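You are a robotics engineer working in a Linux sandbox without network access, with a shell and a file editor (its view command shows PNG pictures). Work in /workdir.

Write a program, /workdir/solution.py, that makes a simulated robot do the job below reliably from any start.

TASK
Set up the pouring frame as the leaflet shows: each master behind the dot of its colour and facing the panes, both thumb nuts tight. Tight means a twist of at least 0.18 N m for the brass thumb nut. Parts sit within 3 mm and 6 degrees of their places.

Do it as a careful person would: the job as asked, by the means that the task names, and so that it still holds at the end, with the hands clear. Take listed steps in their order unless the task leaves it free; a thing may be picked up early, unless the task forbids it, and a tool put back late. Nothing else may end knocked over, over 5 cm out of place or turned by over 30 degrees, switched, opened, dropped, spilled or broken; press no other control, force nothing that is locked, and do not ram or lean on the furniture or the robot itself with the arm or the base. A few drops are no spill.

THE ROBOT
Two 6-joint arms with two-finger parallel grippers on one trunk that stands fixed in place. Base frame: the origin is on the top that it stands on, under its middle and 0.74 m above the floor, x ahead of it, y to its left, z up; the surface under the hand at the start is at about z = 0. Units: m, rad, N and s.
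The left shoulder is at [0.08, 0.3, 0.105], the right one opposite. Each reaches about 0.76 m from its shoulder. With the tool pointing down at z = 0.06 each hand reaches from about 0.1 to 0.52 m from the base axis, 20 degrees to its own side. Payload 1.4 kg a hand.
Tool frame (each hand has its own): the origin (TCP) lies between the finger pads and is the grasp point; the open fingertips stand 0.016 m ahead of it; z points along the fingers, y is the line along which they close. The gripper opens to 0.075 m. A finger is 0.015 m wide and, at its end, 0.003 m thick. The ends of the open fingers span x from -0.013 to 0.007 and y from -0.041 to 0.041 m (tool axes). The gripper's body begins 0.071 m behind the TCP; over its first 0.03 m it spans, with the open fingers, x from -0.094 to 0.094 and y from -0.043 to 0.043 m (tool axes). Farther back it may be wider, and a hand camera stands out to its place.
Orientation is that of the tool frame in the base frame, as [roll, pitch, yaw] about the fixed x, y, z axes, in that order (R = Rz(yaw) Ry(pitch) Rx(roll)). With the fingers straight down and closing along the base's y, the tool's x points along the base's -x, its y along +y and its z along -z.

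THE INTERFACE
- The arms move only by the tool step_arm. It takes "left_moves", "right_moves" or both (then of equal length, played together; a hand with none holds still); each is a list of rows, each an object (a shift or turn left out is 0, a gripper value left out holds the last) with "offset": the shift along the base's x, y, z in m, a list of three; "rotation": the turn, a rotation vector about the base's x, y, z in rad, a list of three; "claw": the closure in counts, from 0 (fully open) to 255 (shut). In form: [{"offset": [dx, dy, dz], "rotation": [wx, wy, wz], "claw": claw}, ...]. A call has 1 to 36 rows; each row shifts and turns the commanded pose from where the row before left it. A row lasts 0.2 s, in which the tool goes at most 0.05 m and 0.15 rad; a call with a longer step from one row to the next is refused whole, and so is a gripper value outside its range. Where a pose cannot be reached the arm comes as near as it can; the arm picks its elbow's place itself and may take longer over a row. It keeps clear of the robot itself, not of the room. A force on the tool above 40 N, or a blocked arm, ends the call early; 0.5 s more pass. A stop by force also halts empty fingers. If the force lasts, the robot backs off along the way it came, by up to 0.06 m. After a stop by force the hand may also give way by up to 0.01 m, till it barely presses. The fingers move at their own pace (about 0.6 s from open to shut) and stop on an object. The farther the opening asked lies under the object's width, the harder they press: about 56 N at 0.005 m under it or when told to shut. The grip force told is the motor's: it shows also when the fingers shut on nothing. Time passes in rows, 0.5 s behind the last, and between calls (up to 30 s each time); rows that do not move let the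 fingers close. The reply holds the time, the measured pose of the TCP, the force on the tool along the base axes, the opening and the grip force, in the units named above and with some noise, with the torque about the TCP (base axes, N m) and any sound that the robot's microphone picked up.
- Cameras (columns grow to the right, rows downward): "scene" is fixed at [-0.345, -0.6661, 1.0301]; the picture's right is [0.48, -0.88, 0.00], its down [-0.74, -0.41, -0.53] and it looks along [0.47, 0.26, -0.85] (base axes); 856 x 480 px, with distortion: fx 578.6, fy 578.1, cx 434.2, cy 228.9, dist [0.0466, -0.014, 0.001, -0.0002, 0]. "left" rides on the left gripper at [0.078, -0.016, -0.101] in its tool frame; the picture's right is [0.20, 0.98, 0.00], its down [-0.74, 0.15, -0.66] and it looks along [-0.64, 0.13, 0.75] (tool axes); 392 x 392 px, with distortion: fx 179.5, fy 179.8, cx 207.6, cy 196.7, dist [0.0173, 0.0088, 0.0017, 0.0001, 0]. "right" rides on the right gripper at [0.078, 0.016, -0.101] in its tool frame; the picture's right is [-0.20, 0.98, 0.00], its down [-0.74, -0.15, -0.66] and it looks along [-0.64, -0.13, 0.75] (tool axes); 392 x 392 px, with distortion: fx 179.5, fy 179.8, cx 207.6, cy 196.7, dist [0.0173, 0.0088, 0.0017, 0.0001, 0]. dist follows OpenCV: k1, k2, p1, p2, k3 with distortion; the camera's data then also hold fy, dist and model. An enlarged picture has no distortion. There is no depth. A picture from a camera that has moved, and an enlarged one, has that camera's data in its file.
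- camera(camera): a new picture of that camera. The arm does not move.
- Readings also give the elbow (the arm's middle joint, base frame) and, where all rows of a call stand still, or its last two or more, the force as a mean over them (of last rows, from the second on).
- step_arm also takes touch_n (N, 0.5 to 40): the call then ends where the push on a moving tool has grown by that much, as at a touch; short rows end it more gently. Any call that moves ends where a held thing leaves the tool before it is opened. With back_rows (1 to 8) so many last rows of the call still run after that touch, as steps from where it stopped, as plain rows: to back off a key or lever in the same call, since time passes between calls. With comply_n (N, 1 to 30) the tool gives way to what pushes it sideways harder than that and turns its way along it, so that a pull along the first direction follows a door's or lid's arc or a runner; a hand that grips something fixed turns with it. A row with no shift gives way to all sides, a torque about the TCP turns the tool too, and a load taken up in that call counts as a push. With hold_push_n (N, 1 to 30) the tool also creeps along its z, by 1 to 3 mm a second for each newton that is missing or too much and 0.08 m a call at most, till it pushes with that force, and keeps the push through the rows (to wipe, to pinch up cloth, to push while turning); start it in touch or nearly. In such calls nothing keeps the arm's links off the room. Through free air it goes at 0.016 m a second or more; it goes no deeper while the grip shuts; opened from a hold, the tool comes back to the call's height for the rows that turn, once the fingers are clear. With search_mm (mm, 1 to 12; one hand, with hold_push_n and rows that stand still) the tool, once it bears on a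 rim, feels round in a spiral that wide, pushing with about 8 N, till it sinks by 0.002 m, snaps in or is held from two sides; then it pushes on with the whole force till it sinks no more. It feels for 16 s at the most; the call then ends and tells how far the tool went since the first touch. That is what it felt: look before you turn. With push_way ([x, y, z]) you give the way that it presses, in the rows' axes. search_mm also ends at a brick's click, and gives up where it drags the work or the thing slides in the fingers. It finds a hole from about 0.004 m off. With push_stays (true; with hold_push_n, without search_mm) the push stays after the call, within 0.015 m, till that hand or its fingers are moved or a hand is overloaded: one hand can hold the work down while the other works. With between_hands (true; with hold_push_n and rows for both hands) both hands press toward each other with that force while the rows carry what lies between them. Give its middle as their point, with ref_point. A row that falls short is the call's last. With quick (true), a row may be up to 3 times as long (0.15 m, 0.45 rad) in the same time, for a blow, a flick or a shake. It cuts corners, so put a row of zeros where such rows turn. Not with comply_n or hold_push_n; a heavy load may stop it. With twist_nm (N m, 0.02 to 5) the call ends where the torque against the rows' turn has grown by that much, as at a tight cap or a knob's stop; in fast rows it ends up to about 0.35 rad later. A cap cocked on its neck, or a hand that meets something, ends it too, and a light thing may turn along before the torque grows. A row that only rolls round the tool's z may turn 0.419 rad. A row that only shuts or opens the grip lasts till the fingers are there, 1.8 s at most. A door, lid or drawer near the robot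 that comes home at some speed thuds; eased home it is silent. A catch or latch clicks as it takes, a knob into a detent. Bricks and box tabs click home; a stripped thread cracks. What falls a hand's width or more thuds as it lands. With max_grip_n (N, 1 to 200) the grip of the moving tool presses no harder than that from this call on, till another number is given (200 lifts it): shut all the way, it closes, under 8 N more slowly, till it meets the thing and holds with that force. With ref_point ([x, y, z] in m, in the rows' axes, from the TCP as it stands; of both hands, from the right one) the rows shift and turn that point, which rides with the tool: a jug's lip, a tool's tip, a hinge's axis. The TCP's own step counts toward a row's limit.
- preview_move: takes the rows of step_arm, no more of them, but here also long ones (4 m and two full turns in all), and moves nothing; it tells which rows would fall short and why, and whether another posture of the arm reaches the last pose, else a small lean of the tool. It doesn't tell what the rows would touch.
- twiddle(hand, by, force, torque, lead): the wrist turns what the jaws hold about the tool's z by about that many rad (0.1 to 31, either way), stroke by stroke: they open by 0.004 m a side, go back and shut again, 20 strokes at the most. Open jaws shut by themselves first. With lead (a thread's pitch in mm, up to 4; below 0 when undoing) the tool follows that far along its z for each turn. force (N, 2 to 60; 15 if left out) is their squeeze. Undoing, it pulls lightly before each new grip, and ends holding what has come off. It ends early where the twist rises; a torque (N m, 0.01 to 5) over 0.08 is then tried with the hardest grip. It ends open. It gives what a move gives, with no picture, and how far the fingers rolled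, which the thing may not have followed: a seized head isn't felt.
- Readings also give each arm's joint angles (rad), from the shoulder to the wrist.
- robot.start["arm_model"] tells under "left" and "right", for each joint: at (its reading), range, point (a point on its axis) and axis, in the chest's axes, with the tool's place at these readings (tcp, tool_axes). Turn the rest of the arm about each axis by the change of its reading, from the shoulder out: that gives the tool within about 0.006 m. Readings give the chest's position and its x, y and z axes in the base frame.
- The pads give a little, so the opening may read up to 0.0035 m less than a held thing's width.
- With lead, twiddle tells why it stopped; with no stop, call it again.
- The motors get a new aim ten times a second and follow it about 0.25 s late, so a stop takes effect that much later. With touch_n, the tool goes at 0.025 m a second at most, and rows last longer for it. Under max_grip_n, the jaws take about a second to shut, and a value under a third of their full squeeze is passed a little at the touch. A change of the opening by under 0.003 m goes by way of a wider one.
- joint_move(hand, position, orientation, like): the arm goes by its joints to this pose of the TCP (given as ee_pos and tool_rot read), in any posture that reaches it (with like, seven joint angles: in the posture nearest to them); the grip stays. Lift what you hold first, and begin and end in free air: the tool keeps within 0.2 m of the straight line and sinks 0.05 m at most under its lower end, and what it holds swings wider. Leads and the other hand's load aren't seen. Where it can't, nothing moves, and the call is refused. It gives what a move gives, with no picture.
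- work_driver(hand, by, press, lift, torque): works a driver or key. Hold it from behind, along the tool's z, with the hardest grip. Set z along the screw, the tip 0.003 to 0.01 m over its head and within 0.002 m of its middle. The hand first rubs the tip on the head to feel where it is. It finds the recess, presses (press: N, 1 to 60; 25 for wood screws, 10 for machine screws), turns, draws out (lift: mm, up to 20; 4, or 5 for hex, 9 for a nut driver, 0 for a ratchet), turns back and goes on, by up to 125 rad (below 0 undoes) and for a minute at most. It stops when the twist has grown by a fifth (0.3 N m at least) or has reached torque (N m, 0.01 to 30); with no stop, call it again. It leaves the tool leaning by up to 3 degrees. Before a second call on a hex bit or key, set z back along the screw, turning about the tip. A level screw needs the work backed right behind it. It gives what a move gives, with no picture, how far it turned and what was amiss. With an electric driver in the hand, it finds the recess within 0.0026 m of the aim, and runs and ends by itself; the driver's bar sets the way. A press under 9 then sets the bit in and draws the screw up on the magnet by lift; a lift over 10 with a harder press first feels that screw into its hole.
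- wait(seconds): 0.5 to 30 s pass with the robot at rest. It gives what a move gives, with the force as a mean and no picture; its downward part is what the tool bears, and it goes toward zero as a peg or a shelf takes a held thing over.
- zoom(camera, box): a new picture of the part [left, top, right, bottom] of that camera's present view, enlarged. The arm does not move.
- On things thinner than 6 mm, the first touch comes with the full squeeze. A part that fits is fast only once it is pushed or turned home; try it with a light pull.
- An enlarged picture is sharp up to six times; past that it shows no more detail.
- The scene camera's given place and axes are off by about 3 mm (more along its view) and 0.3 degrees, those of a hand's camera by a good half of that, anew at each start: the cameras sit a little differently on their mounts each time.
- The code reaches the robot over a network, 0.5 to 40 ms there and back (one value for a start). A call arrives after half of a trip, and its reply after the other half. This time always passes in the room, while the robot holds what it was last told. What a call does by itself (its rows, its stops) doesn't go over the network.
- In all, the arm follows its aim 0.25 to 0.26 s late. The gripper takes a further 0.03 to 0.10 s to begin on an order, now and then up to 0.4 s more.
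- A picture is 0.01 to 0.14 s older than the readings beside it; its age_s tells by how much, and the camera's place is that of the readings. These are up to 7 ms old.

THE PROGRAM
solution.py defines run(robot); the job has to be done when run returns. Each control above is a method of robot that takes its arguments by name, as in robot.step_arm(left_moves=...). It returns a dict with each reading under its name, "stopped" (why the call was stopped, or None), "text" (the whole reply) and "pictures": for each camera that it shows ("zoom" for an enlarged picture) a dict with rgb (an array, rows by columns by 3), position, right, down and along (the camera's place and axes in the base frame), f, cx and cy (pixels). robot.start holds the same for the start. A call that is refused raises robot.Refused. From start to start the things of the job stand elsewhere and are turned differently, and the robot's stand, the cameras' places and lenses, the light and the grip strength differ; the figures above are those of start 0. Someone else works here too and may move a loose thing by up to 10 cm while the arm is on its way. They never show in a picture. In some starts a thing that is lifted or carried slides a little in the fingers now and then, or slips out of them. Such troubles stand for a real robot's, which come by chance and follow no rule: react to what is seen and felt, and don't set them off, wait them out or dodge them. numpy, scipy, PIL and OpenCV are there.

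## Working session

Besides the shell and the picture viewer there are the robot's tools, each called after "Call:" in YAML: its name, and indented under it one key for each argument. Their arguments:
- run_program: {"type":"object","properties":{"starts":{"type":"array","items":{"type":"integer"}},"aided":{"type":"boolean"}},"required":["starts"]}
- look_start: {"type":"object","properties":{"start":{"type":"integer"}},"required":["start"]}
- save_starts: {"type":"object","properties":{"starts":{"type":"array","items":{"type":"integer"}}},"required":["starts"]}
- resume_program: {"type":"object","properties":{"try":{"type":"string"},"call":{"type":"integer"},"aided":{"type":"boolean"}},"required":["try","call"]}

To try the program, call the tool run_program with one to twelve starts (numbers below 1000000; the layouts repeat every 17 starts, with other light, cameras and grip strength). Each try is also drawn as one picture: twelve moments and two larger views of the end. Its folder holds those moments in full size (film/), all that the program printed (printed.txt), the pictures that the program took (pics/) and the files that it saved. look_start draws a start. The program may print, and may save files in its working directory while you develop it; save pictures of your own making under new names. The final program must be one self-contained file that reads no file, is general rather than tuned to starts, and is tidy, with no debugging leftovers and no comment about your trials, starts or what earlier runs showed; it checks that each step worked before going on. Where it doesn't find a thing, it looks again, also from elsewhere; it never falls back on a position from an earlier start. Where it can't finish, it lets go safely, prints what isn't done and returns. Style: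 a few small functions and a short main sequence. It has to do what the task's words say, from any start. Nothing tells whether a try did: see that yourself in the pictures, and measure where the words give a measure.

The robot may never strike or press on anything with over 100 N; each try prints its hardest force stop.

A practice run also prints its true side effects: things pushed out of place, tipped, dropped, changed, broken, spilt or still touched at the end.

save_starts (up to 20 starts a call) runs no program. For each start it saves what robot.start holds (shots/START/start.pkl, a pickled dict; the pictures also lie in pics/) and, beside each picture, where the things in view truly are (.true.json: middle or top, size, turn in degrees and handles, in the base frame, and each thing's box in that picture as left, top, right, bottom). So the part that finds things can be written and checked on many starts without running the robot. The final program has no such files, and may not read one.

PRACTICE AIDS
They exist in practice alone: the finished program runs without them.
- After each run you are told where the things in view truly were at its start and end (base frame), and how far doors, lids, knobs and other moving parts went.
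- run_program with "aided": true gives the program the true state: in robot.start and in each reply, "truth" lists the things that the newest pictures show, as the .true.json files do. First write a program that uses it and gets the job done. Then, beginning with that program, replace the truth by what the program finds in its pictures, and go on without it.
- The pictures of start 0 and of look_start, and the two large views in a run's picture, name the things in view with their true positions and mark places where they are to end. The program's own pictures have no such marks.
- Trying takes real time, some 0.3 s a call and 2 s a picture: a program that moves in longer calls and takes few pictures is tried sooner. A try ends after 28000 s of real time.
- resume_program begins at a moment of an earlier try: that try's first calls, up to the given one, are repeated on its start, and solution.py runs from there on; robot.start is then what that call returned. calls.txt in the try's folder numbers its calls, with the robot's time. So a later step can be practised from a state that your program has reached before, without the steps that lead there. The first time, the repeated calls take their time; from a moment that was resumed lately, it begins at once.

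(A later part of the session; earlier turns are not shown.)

```bash
cd /workdir && ls dev runs && wc -l dev/*.py
```

```text
dev:
007_start6.pkl
007_start7.pkl
__pycache__
a_geom.py
b_vision.py
build.py
c1.py
c2.py
c3.py
c4.py
c_shapes.py
d_kin.py
e_arm.py
ed.py
err1.py
err2.py
err3.py
f_sight.py
fake.py
fit.py
g.py
g2.py
g3.py
g_plan.py
geo.py
h_hands.py
i_find.py
k_main.py
kin.py
lib.py
list.py
mm.py
mont.py
mv.py
s1.py
s2.py
s3.py
s4.py
shp.py
t1.py
t_kin.py
t_plan.py
top.py
v
vis.py
w1.py
w2.py
x1.py
x2.py
x3.py
x4.py
x5.py
y_aid.py
z_util.py

runs:
002_start1
003_start1
004_start1
005_start6
006_start6
007_start6
007_start7
008_start6
009_start11
009_start13
009_start2
009_start8
010_start6
010_start8
011_start11
011_start2
011_start6
011_start9
012_start0
012_start1
012_start12
012_start3
012_start5
012_start7
013_start10
013_start12
013_start6
013_start9
014_start9
015_start10
015_start12
015_start2
015_start6
015_start9
   168 dev/a_geom.py
   129 dev/b_vision.py
     5 dev/build.py
    24 dev/c1.py
    11 dev/c2.py
     8 dev/c3.py
    16 dev/c4.py
   102 dev/c_shapes.py
    94 dev/d_kin.py
   124 dev/e_arm.py
     2 dev/ed.py
    15 dev/err1.py
    31 dev/err2.py
    32 dev/err3.py
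   141 dev/f_sight.py
    83 dev/fake.py
    88 dev/fit.py
    17 dev/g.py
    17 dev/g2.py
    45 dev/g3.py
   130 dev/g_plan.py
    70 dev/geo.py
   184 dev/h_hands.py
   224 dev/i_find.py
   126 dev/k_main.py
    34 dev/kin.py
    25 dev/lib.py
    13 dev/list.py
     7 dev/mm.py
    14 dev/mont.py
    22 dev/mv.py
     9 dev/s1.py
    23 dev/s2.py
    16 dev/s3.py
     6 dev/s4.py
    49 dev/shp.py
    10 dev/t1.py
    11 dev/t_kin.py
    39 dev/t_plan.py
    14 dev/top.py
    37 dev/vis.py
    20 dev/w1.py
    12 dev/w2.py
    51 dev/x1.py
    13 dev/x2.py
    19 dev/x3.py
    15 dev/x4.py
    68 dev/x5.py
    79 dev/y_aid.py
    19 dev/z_util.py
  2511 total
```

```bash
cd /workdir && cat dev/a_geom.py dev/b_vision.py
```

```text
"""Sets up the pouring frame: formers, masters, dividers, panes, top plate and thumb nuts."""
import functools
import itertools

import cv2
import numpy as np
from numpy.linalg import inv, norm
from scipy.optimize import least_squares, linear_sum_assignment
from scipy.spatial import ConvexHull
from scipy.spatial.transform import Rotation

MM = 0.001
DEG = np.pi / 180
UP = np.array([0.0, 0.0, 1.0])


class Trouble(Exception):
    """A step did not work; the text says why."""


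# ---------------------------------------------------------------- poses

def unit(v):
    return np.asarray(v, float) / norm(v)


def turn(vector):
    return cv2.Rodrigues(np.asarray(vector, float))[0]


def turn_vector(matrix):
    return Rotation.from_matrix(matrix).as_rotvec()


def pose(rot=np.eye(3), pos=(0, 0, 0)):
    T = np.tile(np.eye(4), np.broadcast_shapes(np.shape(rot)[:-2], np.shape(pos)[:-1]) + (1, 1))
    T[..., :3, :3], T[..., :3, 3] = rot, pos
    return T


def shift(x=0.0, y=0.0, z=0.0):
    return pose(pos=np.stack(np.broadcast_arrays(x, y, z), -1))


def flat(x, y, yaw=0.0, z=0.0):
    return pose(turn(UP * yaw), (x, y, z))


def yaw_of(T):
    return np.arctan2(T[1, 0] - T[0, 1], T[0, 0] + T[1, 1])


def level(T):
    """The same place and heading, upright on the table."""
    return flat(T[0, 3], T[1, 3], yaw_of(T))


def act(T, points):
    return np.asarray(points) @ np.swapaxes(T[..., :3, :3], -1, -2) + (T[:, None, :3, 3] if T.ndim > 2 else T[:3, 3])


def nudge(T, x):
    """T turned by x[:3] and shifted by x[3:], in its own axes."""
    return T @ pose(turn(x[:3]), x[3:])


def offset(A, B):
    """The nudge that takes A to B."""
    D = inv(A) @ B
    return np.concatenate([turn_vector(D[..., :3, :3]), D[..., :3, 3]], -1)


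def adjoint(T):
    """Maps a nudge of (A @ T) to the same nudge of A."""
    R = T[:3, :3]
    return np.block([[R, np.zeros((3, 3))], [np.cross(T[:3, 3], R.T).T, R]])


def spread(degrees, millimetres):
    """Covariance of a nudge."""
    return np.diag(np.r_[np.ones(3) * degrees * DEG, np.ones(3) * millimetres * MM] ** 2)


# ---------------------------------------------------------------- shapes (built from mm)

def box(xs, ys, zs):
    return np.array(list(itertools.product(xs, ys, zs))) * MM


def outline(corners, z):
    return np.c_[np.array(corners, float), np.full(len(corners), z)] * MM


def ring(radius, z, x=0, y=0, n=24):
    a = np.arange(n) * 2 * np.pi / n
    return outline(np.c_[x + radius * np.cos(a), y + radius * np.sin(a)], z)


def rect(hx, hy, z, x=0, y=0):
    return outline([(x - hx, y - hy), (x + hx, y - hy), (x + hx, y + hy), (x - hx, y + hy)], z)


def lathe(profile, x=0, y=0, n=24):
    return np.vstack([ring(r, z, x, y, n) for r, z in profile])


def face(points, x):
    """Points (y, z) on an upright face."""
    return np.c_[np.broadcast_to(x, len(points)), points] * MM


def disc(radius, z):
    return ring(radius, 0, 0, z)[:, :2] / MM


def slab(points, x):
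    return np.vstack([face(points, x), face(points, -x)])


class Block:
    """A convex solid."""

    def __init__(self, points):
        hull = ConvexHull(points)
        eq = hull.equations
        self.points, self.planes = points, np.unique(eq.round(7), axis=0)
        self.edges = np.array([np.r_[points[np.delete(face, k)].ravel(), eq[i], eq[j]]
                               for i, face in enumerate(hull.simplices) for k, j in enumerate(hull.neighbors[i])
                               if j > i and eq[i, :3] @ eq[j, :3] < 0.99999])

    def seen_edges(self, eye):
        """Its outline and the sharp edges that face the eye."""
        E = self.edges
        a, b = E[:, 6:9] @ eye + E[:, 9] > 0, E[:, 10:13] @ eye + E[:, 13] > 0
        return E[(a != b) | (a & b & ((E[:, 6:9] * E[:, 10:13]).sum(1) < 0.5)), :6]

    def hides(self, points, eye, grow):
        a = points @ self.planes[:, :3].T + self.planes[:, 3] - grow
        b = self.planes[:, :3] @ eye + self.planes[:, 3] - grow
        t = a / np.where(np.abs(a - b) < 1e-12, 1e-12, a - b)
        return np.where(a > 0, np.where(b > 0, 2, t), 0).max(1) < np.where((b > 0) & (a <= 0), t, 1).min(1)

    def skin(self, step):
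        """Points about step apart all over its surface."""
        cloud = []
        for a, b, c in self.points[ConvexHull(self.points).simplices]:
            n = int(max(norm(b - a), norm(c - a)) / step * 1.5) + 1
            u, v = np.mgrid[:n + 1, :n + 1].reshape(2, -1, 1) / n
            cloud.append((a + u * (b - a) + v * (c - a))[(u + v)[:, 0] <= 1.0001])
        cloud = np.vstack([self.points] + cloud)
        return cloud[np.unique(np.round(cloud / step), axis=0, return_index=True)[1]]


class Shape:
    """What a thing looks like: outlined solids, closed loops, open lines, and solids that only hide."""

    def __init__(self, solids=(), loops=(), lines=(), covers=(), clear=False):
        self.solids, self.clear = [Block(s) for s in solids], clear
        self.blocks = self.solids + [Block(c) for c in covers]
        self.lines = np.vstack([np.zeros((0, 6))] + [np.c_[p, np.roll(p, -1, 0)] for p in loops]
                               + [np.c_[p[:-1], p[1:]] for p in lines])
        self.points = np.vstack([self.lines[:, :3]] + [b.points for b in self.blocks])
        self.middle = (self.points.min(0) + self.points.max(0)) / 2
        self.boxes = [box(*zip(b.points.min(0) / MM, b.points.max(0) / MM)) for b in self.blocks]

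    def skin(self):
        return np.vstack([b.skin(max(4 * MM, np.ptp(self.points, axis=0).max() / 16)) for b in self.blocks])


# ---------------------------------------------------------------- pictures

class View:
    """An undistorted picture. Poses named C are in its camera's axes."""

    def __init__(self, picture):
        self.rgb, self.f = picture["rgb"], picture["f"]
        self.centre = np.array([picture["cx"], picture["cy"]])
        u, _, v = np.linalg.svd(np.column_stack([picture["right"], picture["down"], picture["along"]]))
        self.T = pose(u @ v, picture["position"])
        self.tone = cv2.GaussianBlur(np.sqrt(self.rgb.astype(np.float32) / 255 + 0.02), (0, 0), 0.8)
        self.screens = []

    def pixels(self, points):
        return self.centre + self.f * points[..., :2] / np.maximum(points[..., 2:], 1e-3)

    def rays(self, uv):
        return np.concatenate([(uv - self.centre) / self.f, np.ones_like(uv[..., :1])], -1)

    def inside(self, uv):
        return ((uv > 3) & (uv < np.array(self.rgb.shape[1::-1]) - 4)).all(-1)

    def read(self, image, uv):
        uv = uv.astype(np.float32)
        return cv2.remap(image, uv[..., 0], uv[..., 1], cv2.INTER_LINEAR, borderMode=cv2.BORDER_REPLICATE)

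    def samples(self, shape, C, step=5):
        """Points along the visible edges of a shape: (points, their pixels, the edges' normals there)."""
        eye = inv(C)[:3, 3]
        E = np.vstack([shape.lines] + [s.seen_edges(eye) for s in shape.solids])
        a, b = act(C, E[:, :3]), act(C, E[:, 3:])
        length = np.minimum(norm(self.pixels(a) - self.pixels(b), axis=1), 2000)
        ends = np.r_[0, np.cumsum(length)]
        t = np.arange(step / 2, ends[-1], step)
        k = np.searchsorted(ends, t, "right") - 1
        along = E[k, 3:] - E[k, :3]
        points = E[k, :3] + ((t - ends[k]) / length[k])[:, None] * along
        keep = self.inside(self.pixels(act(C, points))) & (act(C, points)[:, 2] > 0.02)
        points, along = points[keep], along[keep]
        for other, D, grow in [(shape, C, -0.4 * MM)] + self.screens:
            for block in [] if other.clear else other.blocks:
                keep = ~block.hides(act(inv(D) @ C, points), inv(D)[:3, 3], grow)
                points, along = points[keep], along[keep]
        uv = self.pixels(act(C, points))
        d = self.pixels(act(C, points + 1e-3 * along)) - uv
        return points, uv, d[:, ::-1] * [1, -1] / (norm(d, axis=1)[:, None] + 1e-12)

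    def nearest_edges(self, uv, normals, reach):
        """How far along each normal the likeliest edge lies, and how strong it is."""
        t = np.arange(-reach - 1, reach + 1.01, 0.5)
        line = uv[:, None] + t[None, :, None] * normals[:, None]
        beside = (normals[:, ::-1] * [1, -1])[:, None]
        profile = sum(self.read(self.tone, line + k * beside) for k in (-1, 0, 1)) / 3
        slope, t = norm(profile[:, 2:] - profile[:, :-2], axis=2), t[2:-2]
        before, here, after = slope[:, :-2], slope[:, 1:-1], slope[:, 2:]
        merit = np.where((here >= after) & (here > before), np.sqrt(here) * np.exp(-0.5 * (t / (0.6 * reach)) ** 2), 0)
        k = np.arange(len(uv)), merit.argmax(1)
        bend = np.minimum(before[k] - 2 * here[k] + after[k], -1e-9)
        found = merit[k] > 0
        return np.where(found, t[k[1]] + 0.25 * (before[k] - after[k]) / bend, 0), here[k] * found


def pixel_rates(view, C, points, directions):
    """How fast each point's pixel moves in its direction as C is nudged."""
    Q = act(C, points)
    g = np.c_[directions, -(directions * Q[:, :2]).sum(1) / Q[:, 2]] * (view.f / Q[:, 2:]) @ C[:3, :3]
    return np.c_[np.cross(points, g), g]


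def slide_into_place(view, shape, starts, reach, doubt):
    """Slides each start pose over the picture by up to reach (m); gives the likeliest pose for the best match."""
    reach = reach * view.f / norm(act(starts[0], shape.middle))
    k = max(1.0, reach / 25)
    small = cv2.resize(view.tone, None, fx=1 / k, fy=1 / k, interpolation=cv2.INTER_AREA)
    gx, gy, r = cv2.Sobel(small, -1, 1, 0) / 8, cv2.Sobel(small, -1, 0, 1) / 8, int(reach / k) + 1
    maps = []
    for a in np.arange(8) * np.pi / 8:
        across = norm(gx * np.cos(a) + gy * np.sin(a), axis=2)
        lengthwise = norm(gy * np.cos(a) - gx * np.sin(a), axis=2)
        maps.append(np.pad(cv2.GaussianBlur(np.tanh((across - lengthwise) / 0.02).astype(np.float32), (0, 0), 1), r + 2))
    best, most = starts[0], -1.0
    for C in starts:
        points, uv, normals = view.samples(shape, C, 3 * k)
        if len(points) < 8:
            continue
        score = np.zeros((2 * r + 1, 2 * r + 1), np.float32)
        sectors = np.round(np.arctan2(normals[:, 1], normals[:, 0]) * 8 / np.pi).astype(int) % 8
        for (x, y), sector in zip(((uv + 0.5) / k).astype(int) + 2, sectors):
            score += maps[sector][y:y + 2 * r + 1, x:x + 2 * r + 1]
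        if score.max() / (len(uv) + 10) > most:
            most = score.max() / (len(uv) + 10)
            y, x = np.unravel_index(score.argmax(), score.shape)
            best, middle = C, points.mean(0)
            goal = view.pixels(act(C, middle)) + k * np.array([x - r, y - r])
            for _ in range(3):
                J = pixel_rates(view, best, np.array([middle, middle]), np.eye(2))
                best = nudge(best, doubt @ J.T @ np.linalg.solve(J @ doubt @ J.T, goal - view.pixels(act(best, middle))))
    return best


def fit_edges(views, shape, C, expected, doubt, reaches=(8, 6, 4, 3, 2.5, 2)):
    """Refines C on the edges, given an expected pose and its covariance: (C, information, share of edges met).

    In that share, the edges across a long thing count as much as those along it."""
    prior = inv(doubt)
    for reach in reaches:
        matches = []
        for view in views:
            points, uv, normals = view.samples(shape, C)
            if len(points):
                along, strength = view.nearest_edges(uv, normals, reach)
                matches.append((view, points, uv + along[:, None] * normals, normals, np.clip(strength / 0.03, 0, 1)))
        if sum(len(m[1]) for m in matches) < 12:
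            return C, np.zeros((6, 6)), 0.0
        for _ in range(3):
            info, pull, met = np.zeros((6, 6)), -prior @ offset(expected, C), []
            for view, points, found, normals, trust in matches:
                miss = ((found - view.pixels(act(C, points))) * normals).sum(1)
                J = pixel_rates(view, C, points, normals)
                weight = 0.5 * trust * (trust > 0.25) / (1 + (miss / (0.25 * reach)) ** 2)
                info += J.T @ (J * weight[:, None])
                pull += J.T @ (weight * miss)
                met.append((trust > 0.25) & (np.abs(miss) < 1.0))
            C = nudge(C, np.linalg.solve(info + prior, pull))
    normals = np.vstack([m[3] for m in matches])
    shares = (normals @ np.linalg.eigh(normals.T @ normals)[1]) ** 2 + 0.02
    return C, info, (np.concatenate(met) @ shares / shares.sum(0)).mean()
```

```bash
cd /workdir && cat dev/c_shapes.py dev/d_kin.py
```

```text
CELLS, WALLS, GROOVES, STUDS = (75, 25, -25, -75), (50, 0, -50), (14.4, -14.4), (109, -109)
DOTS, DECK, PILLAR_TOP, PLATE_TOP, THREAD_TOP, STUD_TOP = -31, 16, 86, 96, 101.5, 112
MASTER_HOLES, DIVIDER_SLOTS, PANE_SLOTS = (66, 22, -22, -66), (-55, 0, 55), (-20.8, 20.8)


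def frame_shape():
    loops = [ring(7, DECK, DOTS, y) for y in CELLS] + [ring(5.35, DECK, 0, y) for y in CELLS]
    loops += [rect(13.4, 4.4, DECK, 0, y) for y in WALLS]
    half = [(21.7, 118.9), (21.7, 97.2), (18.2, 97.2), (18.2, 105.4), (10.6, 105.4), (10.6, 97.2)]
    lines, covers = [], []
    for s in (1, -1):
        loops += [outline([(x, s * y) for x, y in half + [(-x, y) for x, y in half[::-1]]], 85.8),
                  ring(2, STUD_TOP, 0, s * 109, 12)]
        lines += [box([x], [s * y], (18, 85)) for x in (-21.8, 21.8) for y in (97.1, 119)]
        covers += [box((-21.7, 21.7), (s * 97.2, s * 118.9), (DECK, 85.8)), lathe([(3, 86), (3, 111.5)], 0, s * 109, 8)]
    return Shape([box((-41.7, 41.7), (-127.8, 127.8), (0, 15.7))], loops, lines, covers)


def master_shapes():
    stem = lathe([(1.5, 0), (2, 0.6), (2, 18)], n=8)
    band = [np.vstack([slab(disc(11.1, 28.7), 4.4), slab(disc(11.55, 28.7), 1.5)]), stem]
    rim, bore = disc(11.3, 28.7), disc(9.7, 28.7)
    thick, inner = (np.interp(p[:, 1], (17.4, 28.7, 40), (2.3, 2.7, 5.6)) for p in (rim, bore))
    signet = [np.vstack([slab(rim, thick), box((-4.2, 4.2), (-4.5, 4.5), [41.2])]), stem]
    stone = [slab(disc(11.1, 28.7), 2), lathe([(2.8, 39.8), (5.15, 45.7), (3.8, 47)], n=8), stem]
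    a = np.linspace(-1.4, 2.3, 12)
    lobes = [np.r_[np.c_[6.4 + 6.5 * np.sin(a), 32.3 + 6.5 * np.cos(a)], [(1.1, 18)]] * (s, 1) for s in (1, -1)]
    return {"gold": Shape(band, [face(disc(9.8, 28.7), x) for x in (-4.4, 4.4)]),
            "silver": Shape(signet, [face(bore, inner), face(bore, -inner)]),
            "copper": Shape(stone, [face(disc(9.75, 28.7), x) for x in (-2, 2)]),
            "teal": Shape([stem], lines=[face(lobe, x) for lobe in lobes for x in (-2.95, 2.95)],
                          covers=[slab(np.r_[lobe, [(0, 18)]], 2.95) for lobe in lobes])}


FRAME, MASTERS = frame_shape(), master_shapes()
FORMER = Shape([lathe([(3.3, 0), (4, 0.7), (4, 7)]), lathe([(7.95, 6.9), (7.95, 15.9), (4.85, 22)])], [ring(3.53, 22)])
NUT = Shape([lathe([(8, 0), (8, 6)]), lathe([(12.9, 5.9), (12.9, 14.9), (12.15, 16)])], [ring(3.3, 16), ring(12.15, 16)])
DIVIDER = Shape([box((-2.75, 2.75), (-11.8, 11.8), (0.2, 79.8))])
PANE = Shape([box((-1.8, 1.8), (-102.8, 102.8), (0.2, 69.8))], clear=True)
PLATE = Shape([box((-21.7, 21.7), (-118.7, 118.7), (0.2, 9.75))],
              [rect(10, 17, 10, 0, y) for y in CELLS] + [ring(3.45, 10, 0, y) for y in STUDS])
MASTER_BOARD = Shape([box((-45.9, 45.9), (-90, 90), (0, 13.9))],
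                     [ring(r, 14, x, y) for y in MASTER_HOLES for x, r in ((-24.2, 4.6), (24.2, 3.2))])
DIVIDER_BOARD = Shape([box((-84.9, 84.9), (-27.85, 27.85), (0, 14.9))])
PANE_BOARD = Shape([box((-36.85, 36.85), (-110.9, 110.9), (0, 14.9))], [rect(1.75, 102.8, 74.8, x) for x in PANE_SLOTS])
BOARDS = {"master board": MASTER_BOARD, "divider board": DIVIDER_BOARD, "pane board": PANE_BOARD}

FINGER = Shape(covers=[np.vstack([box((x, 6.2), (0, t), [z]) for x, t, z in rows]) for rows in (
    [(-5.5, 2.6, 15.5), (-29.3, 7.4, -12.1), (-38.4, 11.8, -22.6)],
    [(-38.4, 11.8, -22.6), (-64, 20, -41), (-93, 25, -51), (-93, 28, -62)])])
FINGER_EDGE = np.array([(6.15, 52.71, -30.84), (6.19, 44.89, -12.12), (6.24, 40.06, 14.46), (6.24, 37.5, 14.46),
                        (-6.44, 37.5, 14.18), (-38.41, 38.88, -22.59)]) * MM
OPEN_FINGERS = Shape(lines=[FINGER_EDGE, FINGER_EDGE * [1, -1, 1]])


# ---------------------------------------------------------------- how each kind of part is handled

PINCH = shift(z=11 * MM)


def grips(width, floor, closing="y", lean=30, places=(0,), cost=0.0):
    """Ways to hold a part across its width, the fingertips down to floor: (tool pose on the part, width, cost)."""
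    ways = []
    for a, along in itertools.product(np.arange(-lean, lean + 1, 7.5) * DEG, places):
        spot = shift(along * MM, 0, (floor + 4.5 * np.cos(a) + 6 * abs(np.sin(a))) * MM)
        tool = flat(0, 0, np.pi / 2 if closing == "x" else 0) @ spot @ pose(turn([0, np.pi + a, 0])) @ inv(PINCH)
        ways.append((tool, width * MM, cost + a ** 2 + (along / 80) ** 2))
    return ways


def pane_grips():
    """Grips between the dividers; those that keep the near end out of the hand camera's view cost more."""
    for tool, width, cost in grips(4, 57, "x", 45, (-75, -68, -32, -25, -18, 18, 25, 32, 68, 75)):
        x, _, z = act(inv(tool), PANE.points).T
        yield tool, width, cost + 4 * (x > 74 * MM + 0.09 * (z + 101 * MM)).any()


class Kind:
    """sink: how far it goes into its place; turns: in how many ways it can be turned there."""

    def __init__(self, shape, sink, turns, ways):
        self.shape, self.sink, self.grips = shape, sink * MM, ways
        self.turns = np.array([flat(0, 0, 2 * np.pi * k / turns) for k in range(turns)])
        self.round, small = turns > 2, shape.points.max() < 0.05
        self.play = spread((1.5, 1.5, 5), 0.7) if small else spread((0.7, 1.5, 0.4), (0.5, 1, 0.5))
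        self.slack = spread((0.7, 0.7, 0.5), (0.8, 0.4, 0.8)) if shape.clear else spread((0.7, 2, 0.5), (1.5, 0.4, 1.5))


KINDS = {
    "former": Kind(FORMER, 7, 24, grips(16, 9.3)),
    "gold": Kind(MASTERS["gold"], 9, 2, grips(9, 27, "x", 45) + grips(23, 23, cost=1)),
    "silver": Kind(MASTERS["silver"], 9, 2, grips(11, 28, "x", 45) + grips(23, 23, cost=1)),
    "copper": Kind(MASTERS["copper"], 9, 2, grips(10, 35, "x", 45, cost=1) + grips(22, 23)),
    "teal": Kind(MASTERS["teal"], 9, 2, grips(6, 25, "x", 45) + grips(26, 27, cost=1)),
    "divider": Kind(DIVIDER, 10, 2, grips(6, 62, "x", 45) + grips(24, 64, lean=45, cost=8)),
    "pane": Kind(PANE, 70, 2, list(pane_grips())),
    "plate": Kind(PLATE, 26, 2, grips(44, 1.8, "x", places=(-25, 0, 25))),
    "nut": Kind(NUT, 10.5, 24, grips(26, 4)),
}
COUNTS = {"former": 4, "divider": 3, "pane": 2, "nut": 2}


# ---------------------------------------------------------------- the arm's geometry, from its own base

BASES = {"left": np.array([0.06, 0.3, 0.0]), "right": np.array([0.06, -0.3, 0.0])}
UPPER_ARM, FOREARM, CRANK, WRIST, SHOULDER_OUT, SHOULDER_UP = 0.264, 0.2522, 0.2405, 0.074, 0.02, 0.105
PALM_TO_TCP = np.array([0.044, 0.0, 0.1661])
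LOWEST = np.array([-2.583, -1.536, CRANK + 0.25, -1.536, -1.535, -2.059])
HIGHEST = np.array([2.583, 2.059, 3.054, 1.536, 1.535, 2.059])
MASSES = np.array([1.3, 1.0, 0.45, 0.35, 0.7])


def forward(q):
    """For joint angles (..., 6): the tool's pose, the places of four joints from the shoulder on, and their axes."""
    a = np.moveaxis(np.asarray(q, float), -1, 0)[..., None]
    out = np.concatenate([np.cos(a[0]), np.sin(a[0]), 0 * a[0]], -1)
    across = np.cross(UP, out)
    upper, fore, last = (np.sin(b) * out + np.cos(b) * UP for b in (a[1], a[1] + a[2] - CRANK, a[1] + a[2] + a[3]))
    places = np.cumsum([SHOULDER_OUT * out + SHOULDER_UP * UP, UPPER_ARM * upper, FOREARM * fore, WRIST * last], 0)
    normal = np.cross(across, last)
    z = np.cos(a[4]) * last - np.sin(a[4]) * across
    x = np.cos(a[5]) * normal + np.sin(a[5]) * np.cross(z, normal)
    R = np.stack([x, np.cross(z, x), z], -1)
    return pose(R, places[3] + R @ PALM_TO_TCP), places, (across, across, across, normal)


def inverse(T):
    """Joint angles for tool poses; a pose out of reach gives a straight elbow."""
    R = T[..., :3, :3]
    palm = T[..., :3, 3] - R @ PALM_TO_TCP
    yaw = np.arctan2(palm[..., 1], palm[..., 0])
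    c, s = np.cos(yaw)[..., None], np.sin(yaw)[..., None]
    out, across, up = c * R[..., 0, :] + s * R[..., 1, :], c * R[..., 1, :] - s * R[..., 0, :], R[..., 2, :]
    pitch = np.arctan2(out[..., 2], up[..., 2]) % (2 * np.pi)
    normal = np.cos(pitch)[..., None] * out - np.sin(pitch)[..., None] * up
    r = np.hypot(palm[..., 0], palm[..., 1]) - WRIST * np.sin(pitch) - SHOULDER_OUT
    h = palm[..., 2] - WRIST * np.cos(pitch) - SHOULDER_UP
    bend = np.arccos(np.clip((r * r + h * h - UPPER_ARM ** 2 - FOREARM ** 2) / (2 * UPPER_ARM * FOREARM), -1, 1))
    lift = np.arctan2(r, h) - np.arctan2(FOREARM * np.sin(bend), UPPER_ARM + FOREARM * np.cos(bend))
    return np.stack([yaw, lift, bend + CRANK, pitch - lift - bend - CRANK, -np.arcsin(np.clip(across[..., 2], -1, 1)),
                     np.arctan2(-normal[..., 1], normal[..., 0])], -1)


def leeway(q):
    """How far the joints are from their nearest limit."""
    return np.minimum(q - LOWEST, HIGHEST - q).min(-1)


def gravity_torques(q):
    T, places, axes = forward(q)
    centres = [*(places[:-1] + places[1:]) / 2, places[3], T[..., :3, 3] + T[..., :3, :3] @ (-0.039, 0, -0.096)]
    levers = [sum(m * (c - place) for m, c in zip(MASSES[k:], centres[k:])) for k, place in enumerate(places)]
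    return np.stack([9.81 * (np.cross(UP, lever) * axis).sum(-1) for lever, axis in zip(levers, axes)], -1)


class Calibration:
    """Where the tool truly is at given readings: joint offsets, flex under gravity, and a tilt and shift of the base."""

    USUAL = np.r_[np.zeros(6), np.array([0.05, 0.05, 0.3, 0.8, 0, -0.5]) * DEG, np.zeros(9)]
    SIZES = np.r_[np.array([3, 1, 1.5, 3, 2, 2, 0.03, 0.1, 0.2, 0.4, 0.3, 0.5]) * DEG, np.array([20, 20, 8]) * MM,
                  np.full(3, 0.2 * DEG), np.full(3, 0.5 * MM)]

    def __init__(self, base):
        self.base, self.sightings = base, []
        self.adopt(np.zeros(len(self.SIZES)))

    def adopt(self, x):
        self.x, e = x, self.USUAL + x * self.SIZES
        self.offsets, self.flex = e[:6], e[6:10]
        self.stand, self.hand = pose(turn([*e[10:12], 0]), self.base + e[12:15]), nudge(np.eye(4), e[15:])

    def bend(self, q):
        return self.offsets + (self.flex * gravity_torques(q)) @ np.eye(6)[1:5]

    def tool(self, q):
        return self.stand @ forward(q + self.bend(q))[0] @ self.hand

    def joints(self, T):
        q = inverse(inv(self.stand) @ T @ inv(self.hand))
        return q - self.bend(q - self.bend(q))

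    def learn(self, q, T, doubt):
        """Takes in that the tool was seen at T, with that covariance, while the joints read q."""
        self.sightings.append((q, T, np.linalg.cholesky(inv(doubt + spread(0.15, 0.7))).T))
        self.refit()

    def refit(self):
        qs, Ts, weights = (np.array(column) for column in zip(*self.sightings))

        def misses(x):
            self.adopt(x)
            return np.r_[(weights @ offset(Ts, self.tool(qs))[..., None]).ravel(), x]

        self.adopt(least_squares(misses, self.x, loss="soft_l1", f_scale=2, max_nfev=8).x)
```

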